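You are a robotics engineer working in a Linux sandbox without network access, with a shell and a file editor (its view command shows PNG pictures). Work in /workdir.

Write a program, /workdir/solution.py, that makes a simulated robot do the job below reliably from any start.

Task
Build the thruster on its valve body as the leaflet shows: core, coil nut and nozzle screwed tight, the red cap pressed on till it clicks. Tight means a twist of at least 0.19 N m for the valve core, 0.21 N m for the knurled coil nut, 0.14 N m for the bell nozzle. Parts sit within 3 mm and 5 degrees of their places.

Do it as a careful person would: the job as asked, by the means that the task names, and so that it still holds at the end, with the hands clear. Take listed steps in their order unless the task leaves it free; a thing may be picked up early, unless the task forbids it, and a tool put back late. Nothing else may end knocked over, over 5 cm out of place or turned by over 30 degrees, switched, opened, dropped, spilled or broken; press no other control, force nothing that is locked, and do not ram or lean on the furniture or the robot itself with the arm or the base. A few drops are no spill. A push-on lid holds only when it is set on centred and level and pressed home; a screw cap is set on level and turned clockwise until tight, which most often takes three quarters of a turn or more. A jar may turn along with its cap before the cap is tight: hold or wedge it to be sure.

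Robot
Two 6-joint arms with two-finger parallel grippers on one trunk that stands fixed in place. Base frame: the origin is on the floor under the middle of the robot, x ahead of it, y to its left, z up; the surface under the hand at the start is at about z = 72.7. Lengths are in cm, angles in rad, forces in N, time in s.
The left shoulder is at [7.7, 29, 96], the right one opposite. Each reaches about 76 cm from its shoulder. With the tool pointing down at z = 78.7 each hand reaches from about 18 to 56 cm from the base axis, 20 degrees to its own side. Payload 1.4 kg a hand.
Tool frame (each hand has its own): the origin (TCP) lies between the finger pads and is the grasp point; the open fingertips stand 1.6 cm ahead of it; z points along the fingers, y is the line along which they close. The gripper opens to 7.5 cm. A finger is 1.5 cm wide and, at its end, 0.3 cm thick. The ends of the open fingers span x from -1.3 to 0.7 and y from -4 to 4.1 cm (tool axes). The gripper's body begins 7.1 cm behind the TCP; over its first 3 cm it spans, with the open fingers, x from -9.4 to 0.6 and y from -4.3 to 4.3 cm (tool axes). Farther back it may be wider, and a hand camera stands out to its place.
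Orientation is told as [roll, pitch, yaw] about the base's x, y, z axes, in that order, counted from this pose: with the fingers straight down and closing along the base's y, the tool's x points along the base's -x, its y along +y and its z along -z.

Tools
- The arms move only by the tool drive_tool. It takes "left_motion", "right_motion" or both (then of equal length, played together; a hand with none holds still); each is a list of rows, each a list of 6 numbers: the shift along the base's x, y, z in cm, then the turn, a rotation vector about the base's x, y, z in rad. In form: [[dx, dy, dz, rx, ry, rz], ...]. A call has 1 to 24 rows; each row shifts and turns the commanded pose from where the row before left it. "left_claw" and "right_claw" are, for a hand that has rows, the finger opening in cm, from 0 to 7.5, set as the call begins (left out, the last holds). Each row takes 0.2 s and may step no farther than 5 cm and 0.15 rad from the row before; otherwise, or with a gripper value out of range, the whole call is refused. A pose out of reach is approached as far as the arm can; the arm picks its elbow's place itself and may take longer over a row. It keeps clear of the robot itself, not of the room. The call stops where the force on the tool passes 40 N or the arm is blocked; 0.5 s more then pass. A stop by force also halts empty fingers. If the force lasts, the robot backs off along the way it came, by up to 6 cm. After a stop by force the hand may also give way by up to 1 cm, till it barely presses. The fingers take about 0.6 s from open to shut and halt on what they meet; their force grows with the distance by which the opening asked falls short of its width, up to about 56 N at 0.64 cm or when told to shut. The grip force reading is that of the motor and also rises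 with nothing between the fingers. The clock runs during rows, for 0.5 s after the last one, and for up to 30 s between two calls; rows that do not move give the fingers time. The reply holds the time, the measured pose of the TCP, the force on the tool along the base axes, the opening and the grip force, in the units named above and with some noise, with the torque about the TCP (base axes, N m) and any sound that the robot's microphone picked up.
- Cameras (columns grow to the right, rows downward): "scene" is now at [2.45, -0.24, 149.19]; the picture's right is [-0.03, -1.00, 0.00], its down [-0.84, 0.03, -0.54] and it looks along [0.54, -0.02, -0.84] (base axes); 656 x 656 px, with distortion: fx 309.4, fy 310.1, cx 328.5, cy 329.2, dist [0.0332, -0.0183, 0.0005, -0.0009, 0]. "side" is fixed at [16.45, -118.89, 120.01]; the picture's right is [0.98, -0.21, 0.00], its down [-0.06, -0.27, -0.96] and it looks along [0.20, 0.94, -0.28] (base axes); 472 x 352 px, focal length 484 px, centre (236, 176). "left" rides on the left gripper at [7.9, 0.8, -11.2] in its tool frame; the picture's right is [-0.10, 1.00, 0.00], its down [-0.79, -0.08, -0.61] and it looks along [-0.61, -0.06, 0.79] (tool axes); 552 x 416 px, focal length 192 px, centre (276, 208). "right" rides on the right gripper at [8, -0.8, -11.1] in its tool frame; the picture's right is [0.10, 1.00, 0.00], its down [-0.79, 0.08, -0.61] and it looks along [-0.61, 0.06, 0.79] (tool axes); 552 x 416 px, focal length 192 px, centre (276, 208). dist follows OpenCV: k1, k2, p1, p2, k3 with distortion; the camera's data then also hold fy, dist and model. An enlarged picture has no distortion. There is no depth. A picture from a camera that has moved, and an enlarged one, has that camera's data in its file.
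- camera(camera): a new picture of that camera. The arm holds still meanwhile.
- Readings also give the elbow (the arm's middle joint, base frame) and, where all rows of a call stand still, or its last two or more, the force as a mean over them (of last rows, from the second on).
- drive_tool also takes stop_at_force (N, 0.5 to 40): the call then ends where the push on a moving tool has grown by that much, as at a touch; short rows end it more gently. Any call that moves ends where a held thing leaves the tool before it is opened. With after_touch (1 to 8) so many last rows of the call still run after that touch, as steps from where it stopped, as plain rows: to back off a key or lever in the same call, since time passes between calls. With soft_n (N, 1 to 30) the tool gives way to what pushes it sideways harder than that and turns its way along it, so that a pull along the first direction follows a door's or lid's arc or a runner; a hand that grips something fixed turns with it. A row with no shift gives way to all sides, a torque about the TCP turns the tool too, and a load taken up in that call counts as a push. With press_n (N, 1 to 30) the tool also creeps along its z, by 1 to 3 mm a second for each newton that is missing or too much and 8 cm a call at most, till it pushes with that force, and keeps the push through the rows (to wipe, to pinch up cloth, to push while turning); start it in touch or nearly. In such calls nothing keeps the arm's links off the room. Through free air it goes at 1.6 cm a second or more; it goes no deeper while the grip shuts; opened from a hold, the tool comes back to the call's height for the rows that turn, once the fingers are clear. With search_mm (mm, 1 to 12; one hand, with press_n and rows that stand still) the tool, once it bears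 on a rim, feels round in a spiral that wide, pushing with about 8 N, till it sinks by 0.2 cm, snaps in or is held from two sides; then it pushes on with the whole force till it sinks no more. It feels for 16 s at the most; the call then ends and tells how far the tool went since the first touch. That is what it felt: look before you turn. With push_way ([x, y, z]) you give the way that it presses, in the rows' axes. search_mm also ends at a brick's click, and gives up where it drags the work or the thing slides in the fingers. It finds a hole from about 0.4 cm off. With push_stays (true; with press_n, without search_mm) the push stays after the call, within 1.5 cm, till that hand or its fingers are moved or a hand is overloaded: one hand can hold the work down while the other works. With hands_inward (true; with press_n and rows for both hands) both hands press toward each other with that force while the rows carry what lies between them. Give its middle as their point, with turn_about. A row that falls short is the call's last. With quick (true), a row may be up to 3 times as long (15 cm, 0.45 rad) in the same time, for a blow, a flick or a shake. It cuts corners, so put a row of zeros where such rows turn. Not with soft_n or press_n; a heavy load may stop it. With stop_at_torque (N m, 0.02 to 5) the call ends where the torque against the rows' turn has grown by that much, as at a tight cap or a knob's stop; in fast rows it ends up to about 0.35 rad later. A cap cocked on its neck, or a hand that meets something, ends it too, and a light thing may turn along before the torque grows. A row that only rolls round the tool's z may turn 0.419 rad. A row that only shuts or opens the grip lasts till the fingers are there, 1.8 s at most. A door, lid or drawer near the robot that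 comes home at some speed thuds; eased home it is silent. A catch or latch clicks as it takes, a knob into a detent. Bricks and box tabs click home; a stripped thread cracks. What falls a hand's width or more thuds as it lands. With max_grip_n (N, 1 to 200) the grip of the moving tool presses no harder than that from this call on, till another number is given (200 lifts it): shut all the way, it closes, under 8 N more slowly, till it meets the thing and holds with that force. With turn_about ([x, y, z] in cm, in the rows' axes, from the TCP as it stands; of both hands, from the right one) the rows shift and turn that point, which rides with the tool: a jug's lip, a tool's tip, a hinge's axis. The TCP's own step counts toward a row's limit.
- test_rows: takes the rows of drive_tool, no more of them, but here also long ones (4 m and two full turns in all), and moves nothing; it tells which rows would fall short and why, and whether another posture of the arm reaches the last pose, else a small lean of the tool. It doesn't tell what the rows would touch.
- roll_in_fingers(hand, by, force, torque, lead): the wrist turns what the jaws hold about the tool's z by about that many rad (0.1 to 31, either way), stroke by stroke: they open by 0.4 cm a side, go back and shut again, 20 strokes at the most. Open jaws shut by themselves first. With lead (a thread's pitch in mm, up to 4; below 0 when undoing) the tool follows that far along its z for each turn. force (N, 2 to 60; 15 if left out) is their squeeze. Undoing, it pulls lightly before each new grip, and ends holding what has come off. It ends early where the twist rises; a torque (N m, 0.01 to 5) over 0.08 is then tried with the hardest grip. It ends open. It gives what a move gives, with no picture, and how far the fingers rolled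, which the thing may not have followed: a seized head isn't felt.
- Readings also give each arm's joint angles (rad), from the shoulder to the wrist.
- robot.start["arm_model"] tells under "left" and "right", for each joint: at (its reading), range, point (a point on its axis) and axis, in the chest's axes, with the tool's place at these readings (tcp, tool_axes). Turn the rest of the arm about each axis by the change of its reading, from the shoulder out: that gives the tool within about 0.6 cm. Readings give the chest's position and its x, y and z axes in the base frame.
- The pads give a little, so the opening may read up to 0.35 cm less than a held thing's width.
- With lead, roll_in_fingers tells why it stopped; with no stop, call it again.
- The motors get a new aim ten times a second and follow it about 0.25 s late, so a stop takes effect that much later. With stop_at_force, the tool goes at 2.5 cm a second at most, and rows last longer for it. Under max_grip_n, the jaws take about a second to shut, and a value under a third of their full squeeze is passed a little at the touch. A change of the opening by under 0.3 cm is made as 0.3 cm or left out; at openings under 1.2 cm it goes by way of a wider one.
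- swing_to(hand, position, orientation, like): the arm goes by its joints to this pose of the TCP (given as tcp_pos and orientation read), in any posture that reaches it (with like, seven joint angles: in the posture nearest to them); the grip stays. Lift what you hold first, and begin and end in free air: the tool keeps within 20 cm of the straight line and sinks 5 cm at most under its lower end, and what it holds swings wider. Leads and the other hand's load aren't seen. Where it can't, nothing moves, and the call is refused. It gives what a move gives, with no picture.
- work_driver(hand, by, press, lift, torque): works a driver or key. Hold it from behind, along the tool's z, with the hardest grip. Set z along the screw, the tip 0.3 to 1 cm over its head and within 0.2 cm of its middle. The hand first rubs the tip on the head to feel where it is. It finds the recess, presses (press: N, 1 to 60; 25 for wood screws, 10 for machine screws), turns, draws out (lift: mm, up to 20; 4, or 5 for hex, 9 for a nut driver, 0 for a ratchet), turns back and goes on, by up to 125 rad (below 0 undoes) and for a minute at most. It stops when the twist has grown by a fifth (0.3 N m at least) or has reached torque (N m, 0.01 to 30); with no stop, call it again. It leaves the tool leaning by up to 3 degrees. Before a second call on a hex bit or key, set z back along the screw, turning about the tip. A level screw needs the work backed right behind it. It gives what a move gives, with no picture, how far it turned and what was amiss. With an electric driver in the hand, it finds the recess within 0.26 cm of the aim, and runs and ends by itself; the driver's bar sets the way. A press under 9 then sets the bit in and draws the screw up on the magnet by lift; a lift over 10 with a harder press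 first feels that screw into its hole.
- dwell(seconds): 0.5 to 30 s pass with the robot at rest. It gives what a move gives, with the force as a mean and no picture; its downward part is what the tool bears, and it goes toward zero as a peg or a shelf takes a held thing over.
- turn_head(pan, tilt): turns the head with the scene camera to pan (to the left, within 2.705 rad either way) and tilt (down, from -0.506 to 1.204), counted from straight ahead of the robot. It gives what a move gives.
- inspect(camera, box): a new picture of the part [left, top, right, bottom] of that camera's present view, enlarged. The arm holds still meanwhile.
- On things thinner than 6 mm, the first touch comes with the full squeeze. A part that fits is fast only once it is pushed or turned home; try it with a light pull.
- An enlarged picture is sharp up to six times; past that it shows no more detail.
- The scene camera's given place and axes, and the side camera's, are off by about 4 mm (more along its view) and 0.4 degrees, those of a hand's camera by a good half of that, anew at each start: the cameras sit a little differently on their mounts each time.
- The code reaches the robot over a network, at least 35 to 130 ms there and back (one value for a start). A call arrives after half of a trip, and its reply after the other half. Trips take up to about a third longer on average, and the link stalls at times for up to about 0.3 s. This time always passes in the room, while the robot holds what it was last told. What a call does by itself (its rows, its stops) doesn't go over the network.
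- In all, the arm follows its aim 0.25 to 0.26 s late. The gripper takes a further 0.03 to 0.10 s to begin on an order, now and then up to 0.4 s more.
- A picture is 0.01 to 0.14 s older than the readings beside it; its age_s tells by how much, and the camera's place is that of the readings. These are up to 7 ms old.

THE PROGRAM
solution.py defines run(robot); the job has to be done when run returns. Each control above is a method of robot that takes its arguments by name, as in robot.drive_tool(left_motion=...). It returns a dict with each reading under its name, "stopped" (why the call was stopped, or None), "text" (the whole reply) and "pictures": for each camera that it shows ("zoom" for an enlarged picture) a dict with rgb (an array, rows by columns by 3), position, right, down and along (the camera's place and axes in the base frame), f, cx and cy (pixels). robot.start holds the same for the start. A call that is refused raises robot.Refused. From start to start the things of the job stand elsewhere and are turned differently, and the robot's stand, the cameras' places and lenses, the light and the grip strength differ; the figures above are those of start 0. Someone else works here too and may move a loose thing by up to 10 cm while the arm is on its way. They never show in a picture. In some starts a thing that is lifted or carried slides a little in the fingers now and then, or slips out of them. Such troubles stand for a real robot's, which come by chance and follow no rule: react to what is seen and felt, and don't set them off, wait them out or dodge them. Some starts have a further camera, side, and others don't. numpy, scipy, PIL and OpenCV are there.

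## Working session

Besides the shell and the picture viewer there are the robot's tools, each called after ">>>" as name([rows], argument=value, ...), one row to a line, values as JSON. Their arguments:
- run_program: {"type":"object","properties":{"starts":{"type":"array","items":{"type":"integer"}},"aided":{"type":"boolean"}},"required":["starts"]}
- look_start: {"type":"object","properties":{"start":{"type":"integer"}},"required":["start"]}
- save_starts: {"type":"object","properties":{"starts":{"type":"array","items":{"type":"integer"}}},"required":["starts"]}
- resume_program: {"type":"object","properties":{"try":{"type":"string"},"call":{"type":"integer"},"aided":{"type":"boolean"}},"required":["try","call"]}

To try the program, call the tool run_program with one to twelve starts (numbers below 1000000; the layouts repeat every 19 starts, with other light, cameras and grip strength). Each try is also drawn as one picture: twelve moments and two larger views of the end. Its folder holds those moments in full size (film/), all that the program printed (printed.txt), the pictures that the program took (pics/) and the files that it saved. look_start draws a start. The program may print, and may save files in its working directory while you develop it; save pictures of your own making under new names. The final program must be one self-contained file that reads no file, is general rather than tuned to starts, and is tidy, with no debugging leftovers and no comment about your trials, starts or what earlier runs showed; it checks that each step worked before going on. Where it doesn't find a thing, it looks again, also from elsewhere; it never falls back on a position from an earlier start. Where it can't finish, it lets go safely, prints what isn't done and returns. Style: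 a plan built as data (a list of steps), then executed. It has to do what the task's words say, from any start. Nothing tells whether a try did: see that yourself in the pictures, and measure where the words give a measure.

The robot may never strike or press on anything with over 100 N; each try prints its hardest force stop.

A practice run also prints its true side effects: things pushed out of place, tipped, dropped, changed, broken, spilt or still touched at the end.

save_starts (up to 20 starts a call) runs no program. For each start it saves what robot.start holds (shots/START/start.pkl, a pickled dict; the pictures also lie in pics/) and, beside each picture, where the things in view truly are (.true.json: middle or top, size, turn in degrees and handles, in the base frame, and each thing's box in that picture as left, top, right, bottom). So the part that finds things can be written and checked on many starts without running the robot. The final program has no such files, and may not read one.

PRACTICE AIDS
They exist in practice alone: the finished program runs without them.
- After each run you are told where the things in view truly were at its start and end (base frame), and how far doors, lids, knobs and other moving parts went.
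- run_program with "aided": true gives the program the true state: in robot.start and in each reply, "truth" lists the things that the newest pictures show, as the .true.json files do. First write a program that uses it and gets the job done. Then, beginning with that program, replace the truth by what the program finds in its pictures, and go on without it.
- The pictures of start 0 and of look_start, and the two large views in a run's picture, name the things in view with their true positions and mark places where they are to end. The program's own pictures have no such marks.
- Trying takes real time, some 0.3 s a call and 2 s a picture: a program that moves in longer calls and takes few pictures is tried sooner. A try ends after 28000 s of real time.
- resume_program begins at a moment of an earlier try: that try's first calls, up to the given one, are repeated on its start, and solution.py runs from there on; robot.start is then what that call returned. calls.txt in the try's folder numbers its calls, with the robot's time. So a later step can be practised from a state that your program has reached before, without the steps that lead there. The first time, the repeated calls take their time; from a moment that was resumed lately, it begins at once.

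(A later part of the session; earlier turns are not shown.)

>>> run_program(starts=[112,113,114,115,116,117,118,119,120,121,127,128], aided=true)

```text
start 112: the program ran to its end; ended at 1004 s after 591 calls; force stops 0; side effects: none; picture: runs/043_start112/film.png
truly, at the start (base frame, cm): sintered gas filter middle [40.9, 11.0, 74.0], turned 72.0 degrees; solenoid coil middle [48.1, 38.1, 74.1], turned -49.0 degrees; coil shield middle [46.2, -20.5, 73.6], turned 63.0 degrees; valve core middle [59.9, -28.5, 74.8], turned 178.0 degrees; knurled coil nut middle [39.5, 5.6, 73.4], turned 78.0 degrees; bell nozzle middle [30.4, 8.1, 74.3], turned -153.0 degrees; nozzle dust cap middle [39.9, 25.1, 73.5], turned -165.0 degrees; mirror segment middle [39.0, -57.0, 73.5], turned -96.0 degrees; mirror segment middle [47.5, -57.0, 73.5], turned -76.0 degrees; mirror segment middle [39.0, -66.0, 73.5], turned -70.0 degrees; mirror segment middle [47.5, -66.0, 73.5], turned -87.0 degrees; leaflet middle [71.7, 28.9, 86.0], turned -92.0 degrees
truly, at the end (base frame, cm): sintered gas filter middle [52.0, 4.0, 77.4], turned 64.0 degrees; solenoid coil middle [52.0, 4.0, 80.8], turned -38.0 degrees; coil shield middle [52.0, 4.0, 81.6], turned 99.0 degrees; valve core middle [52.0, 4.0, 80.7], turned -122.0 degrees; knurled coil nut middle [52.0, 4.0, 83.2], turned 37.0 degrees; bell nozzle middle [52.0, 4.0, 86.9], turned 162.0 degrees; nozzle dust cap middle [52.0, 4.0, 89.4], turned -130.0 degrees; mirror segment middle [39.0, -57.0, 73.5], turned -96.0 degrees; mirror segment middle [39.0, -66.0, 73.5], turned -70.0 degrees; mirror segment middle [47.5, -57.0, 73.5], turned -76.0 degrees; mirror segment middle [47.5, -66.0,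 73.5], turned -87.0 degrees
Trouble: the valve core is not in the hand
Trouble: the coil is no longer where it was

start 113: the program ran to its end; ended at 1185 s after 685 calls; force stops 0; side effects: none; picture: runs/043_start113/film.png
truly, at the start (base frame, cm): sintered gas filter middle [48.0, -11.7, 74.0], turned 57.0 degrees; solenoid coil middle [40.8, 11.5, 74.1], turned 151.0 degrees; coil shield middle [26.4, -20.9, 73.6], turned -37.0 degrees; valve core middle [36.8, 3.8, 74.8], turned 170.0 degrees; knurled coil nut middle [37.7, -8.5, 73.4], turned 43.0 degrees; bell nozzle middle [50.9, 14.8, 74.3], turned 88.0 degrees; nozzle dust cap middle [35.6, 25.5, 73.5], turned -168.0 degrees; leaflet middle [71.2, 14.7, 86.0], turned -95.0 degrees
truly, at the end (base frame, cm): sintered gas filter middle [52.0, -1.0, 77.4], turned 26.0 degrees; solenoid coil middle [52.0, -1.0, 80.8], turned 133.0 degrees; coil shield middle [52.0, -1.1, 81.6], turned 36.0 degrees; valve core middle [52.0, -1.0, 80.7], turned -117.0 degrees; knurled coil nut middle [52.0, -1.0, 83.2], turned 60.0 degrees; bell nozzle middle [52.0, -1.0, 86.9], turned -136.0 degrees; nozzle dust cap middle [52.0, -1.0, 89.4], turned 156.0 degrees; mirror segment middle [39.0, -62.0, 73.5], turned -96.0 degrees; mirror segment middle [39.0, -71.0, 73.5], turned -70.0 degrees; mirror segment middle [47.5, -62.0, 73.5], turned -76.0 degrees; mirror segment middle [47.5, -71.0, 73.5], turned -87.0 degrees
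Trouble: the arm was stopped on its way: stopped in row 6 (right hand): the held thing left the tool; the commanded pose is now the measured one
Trouble: the filter is not in the hand
Trouble: the filter is not in the hand
Trouble: the fingers do not close round the valve core
Trouble: the cap is no longer where it was

start 114: the program ran to its end; ended at 1000 s after 603 calls; force stops 0; side effects: none; picture: runs/043_start114/film.png
truly, at the start (base frame, cm): sintered gas filter middle [41.8, -2.9, 74.0], turned -90.0 degrees; solenoid coil middle [44.2, 27.9, 74.1], turned -119.0 degrees; coil shield middle [49.2, -34.7, 73.6], turned 83.0 degrees; valve core middle [56.0, -26.0, 74.8], turned 23.0 degrees; knurled coil nut middle [48.3, 0.0, 73.4], turned 86.0 degrees; bell nozzle middle [43.6, -15.6, 74.3], turned 139.0 degrees; nozzle dust cap middle [54.2, 26.4, 73.5], turned 47.0 degrees
truly, at the end (base frame, cm): sintered gas filter middle [57.0, -6.0, 77.4], turned -69.0 degrees; solenoid coil middle [57.0, -6.1, 80.8], turned 161.0 degrees; coil shield middle [57.0, -6.1, 81.6], turned -8.0 degrees; valve core middle [57.0, -6.0, 80.7], turned 82.0 degrees; knurled coil nut middle [57.0, -6.0, 83.2], turned 86.0 degrees; bell nozzle middle [57.0, -6.0, 86.9], turned -41.0 degrees; nozzle dust cap middle [57.0, -6.0, 89.4], turned 49.0 degrees; mirror segment middle [44.0, -67.0, 73.5], turned -96.0 degrees; mirror segment middle [44.0, -76.0, 73.5], turned -70.0 degrees

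start 115: the program ran to its end; ended at 979 s after 571 calls; force stops 0; side effects: none; picture: runs/043_start115/film.png
truly, at the start (base frame, cm): sintered gas filter middle [29.2, -4.6, 74.0], turned 83.0 degrees; solenoid coil middle [54.0, 12.5, 74.1], turned 57.0 degrees; coil shield middle [57.9, -22.1, 73.6], turned 166.0 degrees; valve core middle [41.1, -17.0, 74.8], turned 112.0 degrees; knurled coil nut middle [50.2, -31.3, 73.4], turned -69.0 degrees; bell nozzle middle [52.6, 31.4, 74.3], turned 123.0 degrees; nozzle dust cap middle [42.7, 11.4, 73.5], turned -147.0 degrees
truly, at the end (base frame, cm): sintered gas filter middle [52.0, -6.0, 77.4], turned -9.0 degrees; solenoid coil middle [52.0, -6.0, 80.8], turned 57.0 degrees; coil shield middle [52.0, -6.1, 81.6], turned -178.0 degrees; valve core middle [52.0, -6.0, 80.7], turned -129.0 degrees; knurled coil nut middle [52.0, -6.0, 83.2], turned 23.0 degrees; bell nozzle middle [52.0, -6.0, 86.9], turned -151.0 degrees; nozzle dust cap middle [52.0, -6.0, 89.4], turned -166.0 degrees; mirror segment middle [39.0, -67.0, 73.5], turned -96.0 degrees; mirror segment middle [47.5, -67.0, 73.5], turned -76.0 degrees; mirror segment middle [39.0, -76.0, 73.5], turned -70.0 degrees; mirror segment middle [47.5, -76.0, 73.5], turned -87.0 degrees

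start 116: the program ran to its end; ended at 1025 s after 596 calls; force stops 0; side effects: none; picture: runs/043_start116/film.png
truly, at the start (base frame, cm): sintered gas filter middle [41.2, -9.3, 74.0], turned 153.0 degrees; solenoid coil middle [36.7, 30.4, 74.1], turned 166.0 degrees; coil shield middle [34.0, -15.0, 73.6], turned 53.0 degrees; valve core middle [25.6, -29.0, 74.8], turned -158.0 degrees; knurled coil nut middle [28.5, 3.5, 73.4], turned 171.0 degrees; bell nozzle middle [30.3, 9.7, 74.3], turned 51.0 degrees; nozzle dust cap middle [52.9, 33.5, 73.5], turned 151.0 degrees; leaflet middle [69.7, 17.5, 86.0], turned -92.0 degrees
truly, at the end (base frame, cm): sintered gas filter middle [47.0, 4.0, 77.4], turned 140.0 degrees; solenoid coil middle [47.0, 4.0, 80.8], turned -174.0 degrees; coil shield middle [47.0, 4.0, 81.6], turned 76.0 degrees; valve core middle [47.0, 4.0, 80.7], turned -91.0 degrees; knurled coil nut middle [47.0, 4.0, 83.2], turned -110.0 degrees; bell nozzle middle [47.0, 4.0, 86.9], turned -172.0 degrees; nozzle dust cap middle [47.0, 4.0, 89.4], turned 158.0 degrees; mirror segment middle [34.0, -57.0, 73.5], turned -96.0 degrees; mirror segment middle [34.0, -66.0, 73.5], turned -70.0 degrees; mirror segment middle [42.5, -57.0, 73.5], turned -76.0 degrees; mirror segment middle [42.5, -66.0, 73.5], turned -87.0 degrees

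start 117: the program ran to its end; ended at 1004 s after 586 calls; force stops 0; side effects: none; picture: runs/043_start117/film.png
truly, at the start (base frame, cm): sintered gas filter middle [56.0, 38.9, 74.0], turned 116.0 degrees; solenoid coil middle [42.7, 29.6, 74.1], turned -87.0 degrees; coil shield middle [52.2, -15.5, 73.6], turned -148.0 degrees; valve core middle [31.9, -25.5, 74.8], turned -91.0 degrees; knurled coil nut middle [47.0, 3.4, 73.4], turned 123.0 degrees; bell nozzle middle [51.5, -4.7, 74.3], turned 95.0 degrees; nozzle dust cap middle [52.8, 26.0, 73.5], turned 124.0 degrees; mirror segment middle [44.0, -52.0, 73.5], turned -96.0 degrees; mirror segment middle [44.0, -61.0, 73.5], turned -70.0 degrees; mirror segment middle [52.5, -52.0, 73.5], turned -76.0 degrees; mirror segment middle [52.5, -61.0, 73.5], turned -87.0 degrees; leaflet middle [71.8, 22.2, 86.0], turned -88.0 degrees
truly, at the end (base frame, cm): sintered gas filter middle [57.0, 9.0, 77.4], turned 85.0 degrees; solenoid coil middle [57.0, 9.0, 80.8], turned -169.0 degrees; coil shield middle [57.0, 9.0, 81.6], turned -70.0 degrees; valve core middle [57.0, 9.0, 80.7], turned -98.0 degrees; knurled coil nut middle [57.0, 9.0, 83.2], turned 126.0 degrees; bell nozzle middle [57.0, 9.0, 86.9], turned -101.0 degrees; nozzle dust cap middle [57.0, 9.0, 89.4], turned 76.0 degrees; mirror segment middle [44.0, -52.0, 73.5], turned -96.0 degrees; mirror segment middle [44.0, -61.0, 73.5], turned -70.0 degrees; mirror segment middle [52.5, -52.0, 73.5], turned -76.0 degrees; mirror segment middle [52.5, -61.0, 73.5], turned -87.0 degrees

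start 118: the program ran to its end; ended at 1075 s after 631 calls; force stops 0; side effects: none; picture: runs/043_start118/film.png
truly, at the start (base frame, cm): sintered gas filter middle [46.9, 14.4, 74.0], turned -141.0 degrees; solenoid coil middle [53.8, 21.5, 74.1], turned -162.0 degrees; coil shield middle [44.7, -19.9, 73.6], turned 133.0 degrees; valve core middle [39.8, 3.1, 74.8], turned 69.0 degrees; knurled coil nut middle [58.0, -28.4, 73.4], turned -170.0 degrees; bell nozzle middle [52.4, 46.6, 74.3], turned -141.0 degrees; nozzle dust cap middle [54.1, 31.4, 73.5], turned 48.0 degrees; mirror segment middle [44.0, -52.0, 73.5], turned -96.0 degrees; mirror segment middle [52.5, -52.0, 73.5], turned -76.0 degrees
truly, at the end (base frame, cm): sintered gas filter middle [57.0, 9.0, 77.4], turned -100.0 degrees; solenoid coil middle [57.0, 9.0, 80.8], turned -135.0 degrees; coil shield middle [57.0, 9.0, 81.6], turned -114.0 degrees; valve core middle [57.0, 9.0, 80.7], turned -149.0 degrees; knurled coil nut middle [57.0, 9.0, 83.2], turned -111.0 degrees; bell nozzle middle [57.0, 9.0, 86.9], turned 116.0 degrees; nozzle dust cap middle [57.0, 9.0, 89.4], turned 50.0 degrees; mirror segment middle [44.0, -52.0, 73.5], turned -96.0 degrees; mirror segment middle [44.0, -61.0, 73.5], turned -70.0 degrees; mirror segment middle [52.5, -52.0, 73.5], turned -76.0 degrees; mirror segment middle [52.5, -61.0, 73.5], turned -87.0 degrees
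Trouble: the arm was stopped on its way: stopped in row 6 (left hand): the held thing left the tool; the commanded pose is now the measured one

start 119: the program ran to its end; ended at 313 s after 129 calls; force stops 0; side effects: none; picture: runs/043_start119/film.png
truly, at the start (base frame, cm): sintered gas filter middle [25.1, 12.6, 74.0], turned -83.0 degrees; solenoid coil middle [54.4, 24.8, 74.1], turned 119.0 degrees; coil shield middle [54.2, -30.0, 73.6], turned 93.0 degrees; valve core middle [40.9, -18.4, 74.8], turned 116.0 degrees; knurled coil nut middle [30.2, 0.1, 73.4], turned -103.0 degrees; bell nozzle middle [48.3, -7.2, 74.3], turned 123.0 degrees; nozzle dust cap middle [42.9, 45.5, 73.5], turned 14.0 degrees; mirror segment middle [39.0, -57.0, 73.5], turned -96.0 degrees; mirror segment middle [47.5, -57.0, 73.5], turned -76.0 degrees; mirror segment middle [39.0, -66.0, 73.5], turned -70.0 degrees; leaflet middle [71.5, 12.9, 86.0], turned -89.0 degrees; mirror segment middle [47.5, -66.0, 73.5], turned -87.0 degrees
truly, at the end (base frame, cm): sintered gas filter middle [19.0, 7.4, 73.7], turned -106.0 degrees; solenoid coil middle [54.4, 24.8, 74.1], turned 119.0 degrees; coil shield middle [54.2, -30.0, 73.6], turned 93.0 degrees; valve core middle [40.9, -18.4, 74.8], turned 116.0 degrees; knurled coil nut middle [30.2, 0.1, 73.4], turned -103.0 degrees; bell nozzle middle [48.3, -7.2, 74.3], turned 123.0 degrees; nozzle dust cap middle [42.9, 45.5, 73.5], turned 14.0 degrees; mirror segment middle [39.0, -57.0, 73.5], turned -96.0 degrees; mirror segment middle [39.0, -66.0, 73.5], turned -70.0 degrees; mirror segment middle [47.5, -57.0, 73.5], turned -76.0 degrees; mirror segment middle [47.5, -66.0, 73.5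], turned -87.0 degrees
Trouble: the filter is not in the hand
Trouble: the filter is not in the hand
Trouble: neither hand can get at the filter
Trouble: neither hand can get at the filter
Trouble: neither hand can get at the filter
Trouble: neither hand can get at the filter
Trouble: neither hand can get at the filter
Trouble: neither hand can get at the filter
Trouble: neither hand can get at the filter
Trouble: neither hand can get at the filter
Trouble: neither hand can get at the filter
Trouble: neither hand can get at the filter
Stopped: no attempt has worked
Not done: set the filter into the valve body
Not done: screw the valve core tight
Not done: slide the coil onto the core
Not done: set the shield over the coil
Not done: screw the coil nut tight
Not done: screw the bell nozzle tight
Not done: press the red cap on till it clicks

start 120: the program ran to its end; ended at 1088 s after 626 calls; force stops 0; side effects: none; picture: runs/043_start120/film.png
truly, at the start (base frame, cm): sintered gas filter middle [31.6, 24.3, 74.0], turned -96.0 degrees; solenoid coil middle [47.3, 5.9, 74.1], turned 91.0 degrees; coil shield middle [31.5, -14.1, 73.6], turned 53.0 degrees; valve core middle [23.4, -24.6, 74.8], turned 164.0 degrees; knurled coil nut middle [43.0, -15.5, 73.4], turned -129.0 degrees; bell nozzle middle [24.4, 10.8, 74.3], turned 178.0 degrees; nozzle dust cap middle [42.2, 23.0, 73.5], turned 97.0 degrees; top tool chest drawer middle [49.4, 90.0, 85.7], slid to 0.0 (shut 0.0, open 37.5)
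truly, at the end (base frame, cm): sintered gas filter middle [47.0, -6.1, 77.4], turned -52.0 degrees; solenoid coil middle [46.9, -6.0, 80.8], turned 83.0 degrees; coil shield middle [46.9, -6.0, 81.6], turned 172.0 degrees; valve core middle [47.0, -6.0, 80.7], turned -66.0 degrees; knurled coil nut middle [47.0, -6.0, 83.2], turned -159.0 degrees; bell nozzle middle [47.0, -6.0, 86.9], turned 147.0 degrees; nozzle dust cap middle [47.0, -6.0, 89.4], turned 129.0 degrees; mirror segment middle [34.0, -67.0, 73.5], turned -96.0 degrees; mirror segment middle [42.5, -67.0, 73.5], turned -76.0 degrees; mirror segment middle [34.0, -76.0, 73.5], turned -70.0 degrees; mirror segment middle [42.5, -76.0, 73.5], turned -87.0 degrees
truly, parts that move: top tool chest drawer slides from 0 (shut) to 375 (open) mm: 0 at the start, 0 to 0 on the way, 0 at the end
Trouble: the coil is no longer where it was
Trouble: the shield is not in the hand

start 121: the program ran to its end; ended at 1023 s after 607 calls; force stops 0; side effects: none; picture: runs/043_start121/film.png
truly, at the start (base frame, cm): sintered gas filter middle [39.5, 24.7, 74.0], turned -126.0 degrees; solenoid coil middle [29.1, 38.8, 74.1], turned 141.0 degrees; coil shield middle [40.3, -6.0, 73.6], turned -38.0 degrees; valve core middle [34.1, 12.1, 74.8], turned -31.0 degrees; knurled coil nut middle [61.9, -13.1, 73.4], turned 171.0 degrees; bell nozzle middle [47.4, -5.5, 74.3], turned 156.0 degrees; nozzle dust cap middle [46.9, 16.5, 73.5], turned -30.0 degrees; mirror segment middle [39.0, -57.0, 73.5], turned -96.0 degrees; mirror segment middle [47.5, -57.0, 73.5], turned -76.0 degrees; mirror segment middle [39.0, -66.0, 73.5], turned -70.0 degrees; leaflet middle [69.2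, 20.2, 86.0], turned -92.0 degrees; mirror segment middle [47.5, -66.0, 73.5], turned -87.0 degrees
truly, at the end (base frame, cm): sintered gas filter middle [52.0, 4.0, 77.4], turned -63.0 degrees; solenoid coil middle [52.0, 4.0, 80.8], turned 15.0 degrees; coil shield middle [52.0, 4.0, 81.6], turned 73.0 degrees; valve core middle [52.0, 4.0, 80.7], turned -162.0 degrees; knurled coil nut middle [52.0, 4.0, 83.2], turned -159.0 degrees; bell nozzle middle [52.0, 4.0, 86.9], turned -159.0 degrees; nozzle dust cap middle [52.0, 4.0, 89.4], turned -92.0 degrees; mirror segment middle [39.0, -57.0, 73.5], turned -96.0 degrees; mirror segment middle [39.0, -66.0, 73.5], turned -70.0 degrees; mirror segment middle [47.5, -57.0, 73.5], turned -76.0 degrees; mirror segment middle [47.5, -66.0, 73.5], turned -87.0 degrees
Trouble: the filter is not in the hand
Trouble: the shield is not in the hand

start 127: the program ran to its end; ended at 1030 s after 613 calls; force stops 0; side effects: none; picture: runs/043_start127/film.png
truly, at the start (base frame, cm): sintered gas filter middle [52.1, -11.7, 74.0], turned 147.0 degrees; solenoid coil middle [46.2, 15.2, 74.1], turned 133.0 degrees; coil shield middle [34.5, 8.3, 73.6], turned -98.0 degrees; valve core middle [64.5, -13.8, 74.8], turned 36.0 degrees; knurled coil nut middle [45.4, -18.4, 73.4], turned 69.0 degrees; bell nozzle middle [40.2, -2.1, 74.3], turned 148.0 degrees; nozzle dust cap middle [45.4, 25.5, 73.5], turned 62.0 degrees; mirror segment middle [39.0, -62.0, 73.5], turned -96.0 degrees; mirror segment middle [47.5, -62.0, 73.5], turned -76.0 degrees; mirror segment middle [39.0, -71.0, 73.5], turned -70.0 degrees; mirror segment middle [47.5, -71.0, 73.5], turned -87.0 degrees; leaflet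 middle [69.9, 13.9, 86.0], turned -95.0 degrees
truly, at the end (base frame, cm): sintered gas filter middle [52.0, -1.0, 77.4], turned 136.0 degrees; solenoid coil middle [52.0, -1.1, 80.8], turned 124.0 degrees; coil shield middle [52.0, -1.1, 81.6], turned -87.0 degrees; valve core middle [52.0, -1.0, 80.7], turned -167.0 degrees; knurled coil nut middle [52.0, -1.0, 83.2], turned 145.0 degrees; bell nozzle middle [52.0, -1.0, 86.9], turned -121.0 degrees; nozzle dust cap middle [52.0, -1.0, 89.4], turned 84.0 degrees; mirror segment middle [39.0, -62.0, 73.5], turned -96.0 degrees; mirror segment middle [39.0, -71.0, 73.5], turned -70.0 degrees; mirror segment middle [47.5, -62.0, 73.5], turned -76.0 degrees; mirror segment middle [47.5, -71.0, 73.5], turned -87.0 degrees

start 128: the program ran to its end; ended at 992 s after 595 calls; force stops 0; side effects: none; picture: runs/043_start128/film.png
truly, at the start (base frame, cm): sintered gas filter middle [52.5, -7.5, 74.0], turned -120.0 degrees; solenoid coil middle [40.5, 15.5, 74.1], turned -128.0 degrees; coil shield middle [38.5, -27.0, 73.6], turned -155.0 degrees; valve core middle [33.0, 3.8, 74.8], turned 99.0 degrees; knurled coil nut middle [23.5, 13.2, 73.4], turned 87.0 degrees; bell nozzle middle [40.5, -10.0, 74.3], turned -119.0 degrees; nozzle dust cap middle [35.1, 25.2, 73.5], turned 174.0 degrees; leaflet middle [61.9, 19.6, 86.0], turned -83.0 degrees; mirror segment middle [34.0, -57.0, 73.5], turned -96.0 degrees
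truly, at the end (base frame, cm): sintered gas filter middle [47.0, 4.0, 77.4], turned -130.0 degrees; solenoid coil middle [47.0, 4.0, 80.8], turned -99.0 degrees; coil shield middle [47.0, 3.9, 81.6], turned -163.0 degrees; valve core middle [47.0, 4.0, 80.7], turned -146.0 degrees; knurled coil nut middle [47.0, 4.0, 83.2], turned 21.0 degrees; bell nozzle middle [47.0, 4.0, 86.9], turned -96.0 degrees; nozzle dust cap middle [47.0, 4.0, 89.4], turned -136.0 degrees; mirror segment middle [34.0, -57.0, 73.5], turned -96.0 degrees; mirror segment middle [34.0, -66.0, 73.5], turned -70.0 degrees; mirror segment middle [42.5, -57.0, 73.5], turned -76.0 degrees; mirror segment middle [42.5, -66.0, 73.5], turned -87.0 degrees
```

```bash
cd /workdir && cut -c1-200 runs/043_start119/log.txt | head -70
```

```text
2@3 fingers left 0.80 [-0.28 -0.05 -0.27] <01>
4@6 fingers right 0.96 [0.00 0.14 -0.18] <02>
6@6 fixtures 0.78 0.86 [52.77 4.65]
11@17 fingers left 0.94 [0.01 0.00 -0.01] <03>
12@17 calib left 0.84 [-0.26 -2.01 0.69 -4.96 -1.84 3.35] <04>
14@20 fingers left 0.81 [-0.00 -0.00 0.00] <05>
15@20 calib left 0.72 [-0.03 0.06 0.24 0.22 -0.46 0.23] <06>
17@25 fingers left 0.84 [0.00 -0.00 -0.00] <07>
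18@25 calib left 0.73 [-0.05 -0.18 0.20 0.29 -0.15 0.13] <08>
20@28 fingers left 0.81 [0.00 0.00 -0.01] <09>
21@28 calib left 0.73 [0.00 0.13 0.03 -0.12 -0.09 0.31] <10>
24@39 fingers right 0.93 [-0.00 0.00 0.01] <11>
25@39 calib right 0.83 [-0.57 0.22 0.36 0.55 -1.13 1.24] <12>
27@42 fingers right 0.91 [-0.00 0.00 0.01] <13>
28@42 calib right 0.66 [0.09 -0.25 0.09 0.01 -0.26 -0.10] <14>
30@46 fingers right 0.87 [-0.00 -0.00 0.01] <15>
31@46 calib right 0.73 [0.07 0.18 0.28 0.34 -0.44 0.15] <16>
33@50 fingers right 0.76 [-0.01 -0.00 0.01] <17>
34@50 calib right 0.66 [0.09 -0.22 0.22 -0.01 -0.11 -0.57] <18>
STATE 35
37@56 survey [0.74 0.73 0.72 0.80 0.91 0.57 0.67]
37@56 grasp filter right 0.37  False
40@62 hover 0.87 [-0.07 0.08 0.02] 0.87 <19>
  42@65 down [0.26 -0.10 -0.03]
  43@66 at part [-0.12 -0.04 -0.06]
   STOP 45 stopped in row 4 (right hand): the held thing left the tool; the commanded pose is now the measured one
Trouble: the filter is not in the hand
50@77 survey [0.73 0.72 0.72 0.67 0.91 0.56 0.66]
50@77 grasp filter left 14.66 via False
52@83 hover 0.75 [-0.26 0.07 -0.08] 0.75 <20>
  54@86 down [0.34 -0.19 0.02]
  55@87 at part [0.01 -0.03 -0.05]
   STOP 57 stopped in row 4 (left hand): the held thing left the tool; the commanded pose is now the measured one
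Trouble: the filter is not in the hand
61@95 survey [0.73 0.72 0.72 0.37 0.91 0.56 0.66]
Trouble: neither hand can get at the filter
68@118 survey [0.73 0.73 0.72 0.37 0.91 0.57 0.66]
Trouble: neither hand can get at the filter
75@140 survey [0.74 0.73 0.72 0.36 0.91 0.56 0.66]
Trouble: neither hand can get at the filter
82@162 survey [0.73 0.73 0.71 0.35 0.91 0.56 0.66]
Trouble: neither hand can get at the filter
89@184 survey [0.73 0.73 0.72 0.37 0.91 0.57 0.66]
Trouble: neither hand can get at the filter
96@206 survey [0.74 0.73 0.72 0.36 0.91 0.56 0.66]
Trouble: neither hand can get at the filter
103@228 survey [0.74 0.72 0.72 0.37 0.91 0.56 0.67]
Trouble: neither hand can get at the filter
110@250 survey [0.74 0.73 0.72 0.37 0.91 0.57 0.67]
Trouble: neither hand can get at the filter
117@270 survey [0.74 0.73 0.72 0.37 0.91 0.57 0.66]
Trouble: neither hand can get at the filter
124@292 survey [0.74 0.73 0.72 0.36 0.91 0.56 0.66]
Trouble: neither hand can get at the filter
Stopped: no attempt has worked
Not done: set the filter into the valve body
Not done: screw the valve core tight
Not done: slide the coil onto the core
Not done: set the shield over the coil
Not done: screw the coil nut tight
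Not done: screw the bell nozzle tight
Not done: press the red cap on till it clicks
```

```bash
cd /workdir && cat src/p3_arm.py src/p4_bench.py
```

```text
# ------------------------------------------------------------------ arms

GEAR_PLAY = np.array([1.3, 1.0, 0.7, 0.7, 2.3, 1.4]) * 1e-3
FRICTION_LAG = np.array([10.0, 29.0, 18.0, 28.0, 25.0, 19.0]) * 1e-3
LAG_NOISE = np.array([1.8, 2.5, 3.0, 3.0, 2.5, 2.2]) * 1e-3
STIFFNESS = np.array([80.0, 80.0, 80.0, 10.0, 10.0, 10.0]) * 100
ERROR_SIZES = np.r_[np.array([1.2, 1.0, 1.2, 3.0, 3.0, 3.0]) * DEG, [0.7] * 3, [0.3 * DEG] * 3]
LAG_PER_BURDEN, SAG_PER_BURDEN = 1.5e-3, 0.7e-3
ROW_LIMIT = np.array([4.8, 0.145])
GRASP_POINT = np.array([0.2, 0.0, 1.3])
OPEN, HARDEST = 7.5, 200


def finger_thickness(z):
    return np.clip(0.78 - 0.3 * z, 0.3, 2.3)


def burden(joints):
    """How much more of the arm's own weight than at a middling reach bears on each joint, in N m."""
    _, shoulder, elbow = joints[:3]
    return np.eye(6)[1] * (8.9 * np.sin(shoulder) + 5.4 * np.sin(shoulder + elbow - FOREARM_KINK) - 9.5)


def stride(a, b):
    step = twist(a, b)
    return np.array([np.linalg.norm(step[:3]), np.linalg.norm(step[3:])])


class Arm:
    """One arm. It makes up for the friction and the play of its joints, and for the errors of its
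    readings, which it learns from pictures of the valve body."""

    def __init__(self, robot, side):
        self.robot, self.side, self.sign = robot, side, 1 if side == "left" else -1
        self.base = np.array([6.0, 30.0 * self.sign, 96.0])
        self.errors, self.sightings = np.zeros(12), []
        self.command = self.read_pose(robot.start)
        self.eye = Camera(robot, side)
        self.lens, self.lens_quality = inverse(self.command) @ self.eye.whole.pose, 0.45
        self.links = backward(shifted(self.command, -self.base))
        self.goal, self.way, self.lag = self.links, np.zeros(6), FRICTION_LAG.copy()
        self.doubt = np.array([np.diag([0.012, 0.2 * lag]) ** 2 for lag in FRICTION_LAG])
        self.claw, self.gap, self.load, self.torque = OPEN, OPEN, 0.0, 0.0
        self.stopped = self.heard = None

    def read_pose(self, reply):
        axes = Rotation.from_euler("xyz", reply[self.side + "_orientation"]).as_matrix() @ FINGERS_DOWN
        return pose(axes, reply[self.side + "_tcp_pos"])

    @property
    def joints(self):
        return self.links + self.errors[:6]

    @property
    def tool(self):
        return self.tool_at(self.joints)

    @property
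    def camera(self):
        return self.camera_at(self.links, self.errors)

    @property
    def aim(self):
        return backward(shifted(self.command, -self.base)) + self.errors[:6]

    def tool_at(self, joints):
        return shifted(forward(joints), self.base + self.errors[6:9])

    def joints_for(self, poses):
        poses = np.array(poses)
        poses[..., :3, 3] -= self.base + self.errors[6:9]
        return backward(poses)

    def room(self, joints):
        """How far the joints are from their nearest limit."""
        read = joints - self.errors[:6]
        return np.minimum(read - JOINT_LOW, JOINT_HIGH - read).min(-1)

    def camera_at(self, links, errors):
        tool = shifted(forward(links + errors[:6]), self.base + errors[6:9])
        return tool @ turned(self.lens, errors[9:], GRASP_POINT)

    def see_fingers(self):
        """Finds out where the camera truly sits on the hand, from where it sees the open fingers."""
        tool, outline = self.tool, finger_outline(self.gap)
        picture = self.look(apply(tool, outline.lines), 1.0)
        sight = unit(apply(tool, GRASP_POINT) - picture.pose[:3, 3])
        match = picture.locate(outline, [shifted(tool, depth * sight) for depth in np.linspace(-1.2, 1.2, 9)],
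                               Leeway(sight, 0.6, 0.5, 0.1 * DEG, 0.3 * DEG), tries=5)
        note('fingers', self.side, match.quality, tool[:3, :3].T @ twist(tool, match.pose)[:3], show=(picture, outline, match.pose))
        if match.quality > self.lens_quality:
            self.lens = turned(inverse(match.pose) @ picture.pose, -self.errors[9:], GRASP_POINT)
            self.lens_quality = match.quality

    def learn(self, place, seen):
        """Takes in that a thing at a known place was seen at this pose in the camera's frame."""
        def misfit(scaled):
            rows = [scaled]
            for links, known, there in self.sightings:
                off = twist(there, inverse(self.camera_at(links, scaled * ERROR_SIZES)) @ known)
                rows.append(off / (0.08, 0.08, 0.12, 0.3 * DEG, 0.3 * DEG, 0.3 * DEG))
            return np.concatenate(rows)

        self.sightings.append((self.links, place, seen))
        self.errors = least_squares(misfit, self.errors / ERROR_SIZES, loss="soft_l1", f_scale=3.0).x * ERROR_SIZES

    def look(self, points, rim):
        """An enlarged picture of these points and of rim cm round them."""
        return self.eye.picture(points, rim, self.camera)

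    # -------------------------------------------------------------- motion

    def drive(self, aims, **options):
        """Sends the aims for the joints, one or more rows for each, and reads where the arm has got to."""
        rows, last = [], self.command
        for aim in np.clip(np.array(aims) - self.errors[:6], JOINT_LOW + 0.005, JOINT_HIGH - 0.005):
            target = shifted(forward(aim), self.base)
            count = int((stride(last, target) / ROW_LIMIT).max()) + 1
            rows += [twist(last, target) / count] * count
            last = target
        for first in range(0, len(rows), 24):
            chunk = rows[first:first + 24]
            reply = self.robot.drive_tool(**{self.side + "_motion": [row.tolist() for row in chunk],
                                             self.side + "_claw": self.claw}, **options)
            for row in chunk:
                self.command = pose(rot(row[3:]) @ self.command[:3, :3], self.command[:3, 3] + row[:3])
            self.take(reply)
            if self.stopped or any("out of reach" in key for key in reply):
                self.command = self.read_pose(reply)
                self.doubt[:, 0, 0] += 0.02 ** 2
                break

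    def take(self, reply):
        read = backward(shifted(self.read_pose(reply), -self.base))
        self.links = np.clip(self.links, read - GEAR_PLAY, read + GEAR_PLAY)
        self.gap, self.torque = reply[self.side + "_finger_gap"], reply[self.side + "_torque"][2]
        self.stopped, self.heard = reply["stopped"], str(reply.get("heard"))
        self.reply = reply  # dev

    def bend(self, joints, push=None):
        """How far the soft joints give under the arm's weight, the hand's load and a push."""
        wrench = np.r_[self.load * Z, 0, 0, 0] + (0 if push is None else push)
        return (jacobian(joints).T @ wrench / STIFFNESS if wrench.any() else 0) - SAG_PER_BURDEN * burden(joints)

    def lag_at(self, joints):
        return self.lag + LAG_PER_BURDEN * burden(joints)

    def follow(self, path, push=None, **options):
        """Goes through a path of joint angles. The aim leads each joint by its friction lag. In touch
        with something, it also leads by what it takes to push with a force and a torque (N, N cm)."""
        free, start = push is None, self.joints
        here = start if free else self.goal
        way = np.clip((self.aim - start - self.bend(start)) / self.lag_at(start), -0.6, 0.6) if free else self.way
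        aims, run = [], np.zeros(6)
        for joints in path:
            moves = np.abs(joints - here) > 0.0015
            way = np.where(moves, np.sign(joints - here), way)
            run = np.where(run * way > 0, run, 0) + moves * (joints - here)
            here = np.where(moves, joints, here)
            aims.append(joints + way * self.lag_at(joints) + self.bend(joints, push))
        self.drive(aims, **options)
        self.goal, self.way = (self.joints, 0 * way) if self.stopped else (path[-1], way)
        self.doubt += np.diag([0.008, 0.003]) ** 2 * np.minimum(np.abs(self.joints - start).max() + 0.02, 1.0)
        if free and not self.stopped:
            self.note_lag(run)

    def note_lag(self, run):
        """After a free move: corrects the lag and the belief about the command, for each joint that ran."""
        aim, unbent = self.aim, self.joints + self.bend(self.joints)
        for index in np.flatnonzero(np.abs(run) > 0.003):
            way = np.sign(run[index])
            slope, noise = np.array([1.0, way]), LAG_NOISE[index] * (1.0 if abs(run[index]) > 0.012 else 1.3)
            surprise = aim[index] - unbent[index] - way * self.lag_at(self.joints)[index]
            self.doubt[index, 0, 0] += 2 * max(abs(surprise) - 2 * noise, 0.0) ** 2
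            gain = self.doubt[index] @ slope / (slope @ self.doubt[index] @ slope + noise ** 2)
            self.doubt[index] -= np.outer(gain, slope @ self.doubt[index])
            aim[index] -= gain[0] * surprise
            self.lag[index] += gain[1] * surprise
        self.lag = np.clip(self.lag, 0.5 * FRICTION_LAG, 1.7 * FRICTION_LAG)
        slack = self.lag_at(self.joints) + 4 * LAG_NOISE
        aim = np.clip(aim, unbent - slack, unbent + slack)
        self.command = shifted(forward(aim - self.errors[:6]), self.base)

    @staticmethod
    def paced(path, speed):
        """Times a finely divided path: up to speed cm a row, with a soft start and a slow end."""
        poses = [forward(joints) for joints in path]
        steps = [max((stride(a, b) * (1, 30)).max(), 25 * np.abs(change).max())
                 for a, b, change in zip(poses, poses[1:], np.diff(path, axis=0))]
        along = np.r_[0, np.cumsum(steps)]
        marks = [0.0]
        while marks[-1] < along[-1]:
            left = along[-1] - marks[-1]
            marks.append(marks[-1] + min(speed, 1.2 + marks[-1], 0.25 + 0.45 * left))
        marks = np.array(marks[1:] or [0.0]) * along[-1] / max(marks[-1], 1e-9)
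        return np.array([np.interp(marks, along, column) for column in np.transpose(path)]).T

    def line(self, start, end):
        count = int((stride(start, end) / (0.7, 0.03)).max()) + 1
        return self.joints_for([between(start, end, index / count) for index in range(count + 1)])

    def go_straight(self, target, speed=2.0, **options):
        self.follow(self.paced(self.line(self.tool, target), speed), **options)

    def nudge(self, target, point, within):
        """Takes a point of the tool a small step to its place. A joint that starts to move jumps a little,
        most so when it turns back, so only those joints are used whose step is worth that."""
        weight = 1 / np.r_[within, 1.0 * DEG, 1.0 * DEG, 8 * DEG]
        at = pose(place=point)
        here = self.tool @ at
        off = weight * twist(here, target @ at)
        slopes = weight[:, None] * np.array([twist(here, self.tool_at(self.joints + step) @ at)
                                             for step in 1e-4 * np.eye(6)]).T / 1e-4
        best, least = None, 0.9 * off @ off - 0.5
        for used in itertools.product((False, True), repeat=6):
            part = slopes * used
            step = np.linalg.solve(part.T @ part + 400 * np.eye(6), part.T @ off)
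            scatter = LAG_NOISE * np.where(step * self.way > 0, 1.0, 1.5)
            cost = np.sum((part @ step - off) ** 2) + np.sum((part * scatter) ** 2)
            if cost < least:
                best, least = step, cost
        if best is not None:
            self.follow([self.joints + best] * 2)
        return best is not None

    def settle(self, target, point, within=(0.05, 0.05, 0.15), tries=4):
        for _ in range(tries):
            if not self.nudge(target, point, within):
                return

    def grip(self, opening, force=HARDEST):
        aim = self.aim - self.bend(self.joints)
        self.claw, self.load = opening, 0.0
        self.drive([aim], max_grip_n=force)

    def hides(self, points):
        """Which of the points lie within the hand."""
        x, y, z = np.moveaxis(apply(inverse(self.tool), points), -1, 0)
        depth = np.abs(y) - self.gap / 2
        finger = (z < 1.7) & (x > z - 2.4) & (depth > 0.02) & (depth < finger_thickness(z) + 0.1)
        return (x < 0.7) & (finger | ((z < -5.6) & (x > -9.5) & (np.abs(y) < 4.5)))
# ------------------------------------------------------------------ the parts

TABLE = 72.7


@dataclass(frozen=True, eq=False)
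class Part:
    """A part of the thruster.

    rests are the tilts in degrees at which it can lie on the table, the likeliest first, and lays those at which
    it may be laid down. seat is the height of its foot over the table once it is mounted. The spot at the height
    hold on its axis is held at the point pad of the tool, whose z makes an angle within leans with that axis.
    The fingers may be too high or too low by slack.
    """
    name: str
    shape: Shape
    colour: str
    rests: tuple
    seat: float
    hold: float
    squeeze: float
    weight: float = 0.1
    thread: float = 0.0
    lays: tuple = (0, 90)
    leans: tuple = (20, 60)
    pad: tuple = tuple(GRASP_POINT)
    slack: float = 0.2

    @property
    def profile(self):
        return self.shape.solids[0][2]

    @property
    def height(self):
        return self.profile[-1, 1]

    @property
    def radius(self):
        return self.profile[:, 0].max()

    @property
    def width(self):
        return 2 * self.radius

    @property
    def opening(self):
        return self.width + 1.8

    @property
    def perch(self):
        """The height of its foot where it comes to rest before it is screwed down."""
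        return self.seat + self.thread

    def middle(self, where):
        return apply(where, self.height / 2 * Z)

    def held_spot(self, where):
        return apply(where, self.hold * Z)

    def flipped(self, where):
        return turned(where, np.pi * where[:3, 1], self.middle(where))

    def hand(self, where, axes):
        """Tool poses with these axes that hold it where it is."""
        poses = np.tile(np.eye(4), axes.shape[:-2] + (1, 1))
        poses[..., :3, :3], poses[..., :3, 3] = axes, self.held_spot(where) - axes @ self.pad
        return poses

    def resting(self, place, tilt, azimuth=0.0):
        """Its pose on the table with its middle over a place."""
        axes = rot(azimuth * Z) @ rot(tilt * DEG * Y)
        lowest = (self.profile[:, 1] * axes[2, 2] - self.profile[:, 0] * abs(axes[2, 0])).min()
        return pose(axes, np.r_[place[:2] - self.height / 2 * axes[:2, 2], TABLE - lowest])

    def balls(self, where):
        """Balls (x, y, z, radius) that about fill it."""
        heights = np.linspace(min(self.radius, self.height / 2), self.height - min(0.8, self.height / 2),
                              int(self.height / 2) + 1)
        radii = [self.profile[np.abs(self.profile[:, 1] - z) < 1.7, 0].max() + 0.2 for z in heights]
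        return np.c_[apply(where, heights[:, None] * Z), radii]


FILTER = Part("filter", FILTER_SHAPE, "brown", (0, 90), seat=3.4, hold=2.05, squeeze=20, leans=(20, 55))
CORE = Part("valve core", CORE_SHAPE, "steel", (106, 90, 0), seat=3.4, hold=2.2, squeeze=HARDEST, weight=1.6,
            thread=0.5, lays=(106,), leans=(35, 65), pad=(-0.3, 0, 0.9), slack=0.4)
COIL = Part("coil", COIL_SHAPE, "blue", (0, 90), seat=6.72, hold=1.4, squeeze=30, weight=0.5)
SHIELD = Part("shield", SHIELD_SHAPE, "yellow", (0, 180, 90), seat=7.97, hold=1.0, squeeze=20)
NUT = Part("coil nut", NUT_SHAPE, "black", (0, 180, 90), seat=9.88, hold=0.85, squeeze=40, thread=1.0, lays=(0, 95))
NOZZLE = Part("nozzle", NOZZLE_SHAPE, "steel", (80, 0, 180), seat=11.45, hold=5.0, squeeze=HARDEST, weight=0.4,
              thread=0.3, lays=(80,), leans=(30, 60), pad=(-0.25, 0, 0.4), slack=0.4)
CAP = Part("cap", CAP_SHAPE, "red", (0, 180, 90), seat=15.9, hold=1.0, squeeze=35)
PARTS = (CAP, COIL, SHIELD, FILTER, NUT, CORE, NOZZLE)


# ------------------------------------------------------------------ the bench

WORK_AREAS, MAT_MIDDLE = (((18, 2), (72, 64)), ((18, -50), (72, 12))), ((26, -30), (50, 30))
HEAD_TURNS = ((0.0, 0.85), (0.35, 0.95), (-0.35, 0.95))


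def on_table(x, y, yaw=0.0):
    return pose(rot(yaw * Z), (x, y, TABLE))


def corners(low, high, z=TABLE):
    return np.array([(x, y, z) for x in (low[0], high[0]) for y in (low[1], high[1])])


def tilt_of(where):
    return np.arccos(np.clip(where[2, 2], -1, 1))


def lies(where):
    """Whether a part is on its side."""
    return abs(where[2, 2]) < 0.9


class MatView:
    """A picture of the mat, with its pixels sorted by colour. The mat fills most of the bare area."""

    def __init__(self, picture, bare):
        self.picture = picture
        self.scale = 0.8 * picture.focal / (picture.pose[2, 3] - TABLE)
        mat = np.median(picture.soft[picture.region(bare)], axis=0)
        red, green, blue = np.moveaxis((picture.soft + 8) / (mat + 8) * (0.8, 1.0, 1.2), 2, 0)
        light = (red + green + blue) / 3
        even = cv2.morphologyEx(((np.abs(np.log(blue / red / 1.5)) < 0.2) & (light > 0.5)).astype(np.uint8),
                                cv2.MORPH_OPEN, np.ones((15, 15)))
        _, labels, stats, _ = cv2.connectedComponentsWithStats(even)
        self.mat = labels == 1 + stats[1:, cv2.CC_STAT_AREA].argmax()
        self.free = cv2.fillConvexPoly(np.zeros_like(even), cv2.convexHull(cv2.findNonZero(np.uint8(self.mat))), 1)
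        self.free = cv2.dilate(self.free, np.ones((int(4 * self.scale),) * 2)).astype(bool)
        self.rule_out(corners((10, -120), (100, -49)))
        self.tints = {"red": (red > 1.45 * green) & (red > 1.4 * blue),
                      "blue": (blue > 1.45 * green) & (blue > 1.7 * red),
                      "yellow": (green > 1.15 * blue) & (red < 1.6 * green) & (red > 0.85 * green),
                      "brown": (red > 1.1 * green) & (red < 1.8 * green) & (red > 1.3 * blue)}
        plain = ~np.any(list(self.tints.values()), axis=0)
        around = cv2.medianBlur(np.uint8(np.clip(100 * light, 1, 255)), int(4.5 * self.scale) * 2 + 1) / 100
        rough = cv2.morphologyEx(light.astype(np.float32), cv2.MORPH_GRADIENT, np.ones((5, 5))) > 0.25 * around
        self.tints.update(black=plain & (light < 0.62 * around), steel=plain & (rough | (light < 0.6 * around)))

    def left_edge(self):
        return np.percentile(self.picture.at_height(np.argwhere(self.mat)[::20, ::-1], TABLE)[:, 1], 99.5)

    def rule_out(self, points):
        self.free &= ~self.picture.region(points)

    def keep_within(self, points):
        self.free &= self.picture.region(points)

    def spots(self, part):
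        """Yields (share, place) wherever the part's colour gathers."""
        tinted = (self.tints[part.colour] & self.free).astype(np.float32)
        share = cv2.GaussianBlur(tinted, (0, 0), 0.6 * part.radius * self.scale)
        for row, column in np.argwhere((share >= cv2.dilate(share, np.ones((25, 25)))) & (share > 0.12)):
            yield share[row, column], self.picture.at_height((column, row), TABLE + 1.5)

    def check(self, part, poses, reach):
        """A match that rests on the table, whose quality tells how well both the edges and the colour agree."""
        picture = self.picture
        match = picture.locate(part.shape, poses, Leeway(Z, reach, 0.2, 2 * DEG, 10 * DEG))
        hull = apply(match.pose, part.shape.hull())
        pixels, region = picture.pixels(apply(inverse(picture.pose), hull)), picture.region(hull)
        if (pixels < 0).any() or (pixels > picture.size).any() or self.free[region].mean() < 0.6:
            return Match(match.pose, 0.0)
        tilt = min(part.rests, key=lambda rest: abs(rest * DEG - tilt_of(match.pose)))
        pixel = picture.pixels(apply(inverse(picture.pose), part.middle(match.pose)))
        place = picture.at_height(pixel, part.middle(part.resting(Z, tilt))[2])
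        return Match(part.resting(place, tilt, heading(match.pose[:3, 2])),
                     match.quality * min(self.tints[part.colour][region].mean() / 0.25, 1.0))


class Bench:
    """What is known of the bench: the valve body with what is on it, the leaflet and the loose parts."""

    def __init__(self, robot):
        self.eye = Camera(robot, "scene")
        self.body = self.leaflet = self.left_edge = None
        self.mounted, self.loose = {}, {}
        self.scores = {}  # dev

    @property
    def stack(self):
        shape = BODY
        for part, height in self.mounted.items():
            shape = shape.carrying(part.shape, height)
        return shape

    @property
    def top(self):
        return max([BOSS_TOP] + [height + part.height for part, height in self.mounted.items()])

    def find_fixtures(self):
        """Finds the valve body and the leaflet, if need be with the head turned another way."""
        turns = list(HEAD_TURNS)
        while not self.see_fixtures():
            if not turns:
                raise Trouble("the valve body or the leaflet is not to be seen")
            self.eye.turn(*turns.pop(0))

    def see_fixtures(self):
        """Looks for both, first roughly and then closely, and tells whether they are there."""
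        wide = self.eye.picture(np.vstack([corners((30, -35), (80, 55)), (90, 10, 100)]), 0)
        found = []
        for shape, xs, ys, yaws, step in ((BODY, (36, 72), (-24, 25), (-6, 7), 6),
                                          (LEAFLET, (50, 82), (-12, 43), (-24, 25), 6)):
            guesses = [on_table(x, y, yaw * DEG) for x in range(*xs, step) for y in range(*ys, step)
                       for yaw in range(*yaws, 4)]
            found.append(wide.locate(shape, guesses, Leeway(Z, step / 2, 0.2, 0.5 * DEG, 3 * DEG), tries=6))
        close = self.eye.picture(found[0].pose[:3, 3] + 2 * Z, 9)
        body = close.locate(BODY, [found[0].pose @ pose(rot(yaw * DEG * Z)) for yaw in range(-3, 4)],
                            Leeway(Z, 1.0, 0.1, 0.2 * DEG, 3 * DEG))
        self.body, self.leaflet = (on_table(*m.pose[:2, 3], heading(m.pose[:3, 0])) for m in (body, found[1]))
        note('fixtures', body.quality, found[1].quality, self.body[:2, 3])
        return body.quality > 0.45 and found[1].quality > 0.3

    def survey(self):
        """Finds the loose parts. Where one was before is tried first, then all spots of its colour."""
        views = [MatView(self.eye.picture(corners(*area), 0), corners(*MAT_MIDDLE)) for area in WORK_AREAS]
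        self.left_edge = views[0].left_edge()
        before, self.loose = self.loose, {}
        self.search(views, [part for part in PARTS if part not in self.mounted], before, 0.4)

    def search(self, views, parts, before, quality):
        """Looks for the parts wherever nothing else is known to be, and notes those that match with this quality."""
        taken = [apply(self.body, np.vstack([corners(low, high, z) for z in (1.0, top)]))
                 for low, high, top in (((-2.6, -2.6), (2.6, 2.6), self.top), ((2, -1), (4.5, 1), 3.0))]
        taken += [apply(self.leaflet, LEAFLET_CORNERS * (1, 1.01, 1))]
        taken += [apply(where, part.shape.hull()) for part, where in self.loose.items()]
        for view, points in itertools.product(views, taken):
            view.rule_out(points)
        for part in parts:
            best = Match(None, 0.0)
            for view, poses, reach in self.guesses(part, views, before.get(part)):
                best = max(best, view.check(part, poses, reach), key=lambda m: m.quality)
                if best.quality > (0.55 if part.colour == "steel" or reach < 1 else 0.7):
                    break
            self.scores[part] = best  # dev
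            if best.quality > quality:
                on_plate = BODY.contains(apply(inverse(self.body), part.middle(best.pose)[None]) * (1, 1, 0) + 0.5 * Z)
                self.loose[part] = shifted(best.pose, PLATE_TOP * on_plate * Z)
                for view in views:
                    view.rule_out(apply(best.pose, part.shape.hull()))

    @staticmethod
    def guesses(part, views, before):
        """Yields (view, poses, reach), the likelier ones first."""
        if before is not None:
            yield from ((view, [before], 0.6) for view in views)
        spots = sorted(((share, view, spot) for view in views for share, spot in view.spots(part)),
                       key=lambda entry: -entry[0])
        for tilt in part.rests:
            for _, view, spot in spots[:14]:
                yield view, [part.resting(spot, tilt, azimuth * DEG)
                             for azimuth in (range(0, 360, 12) if tilt % 180 else [0])], 1.0 + part.height / 3
```

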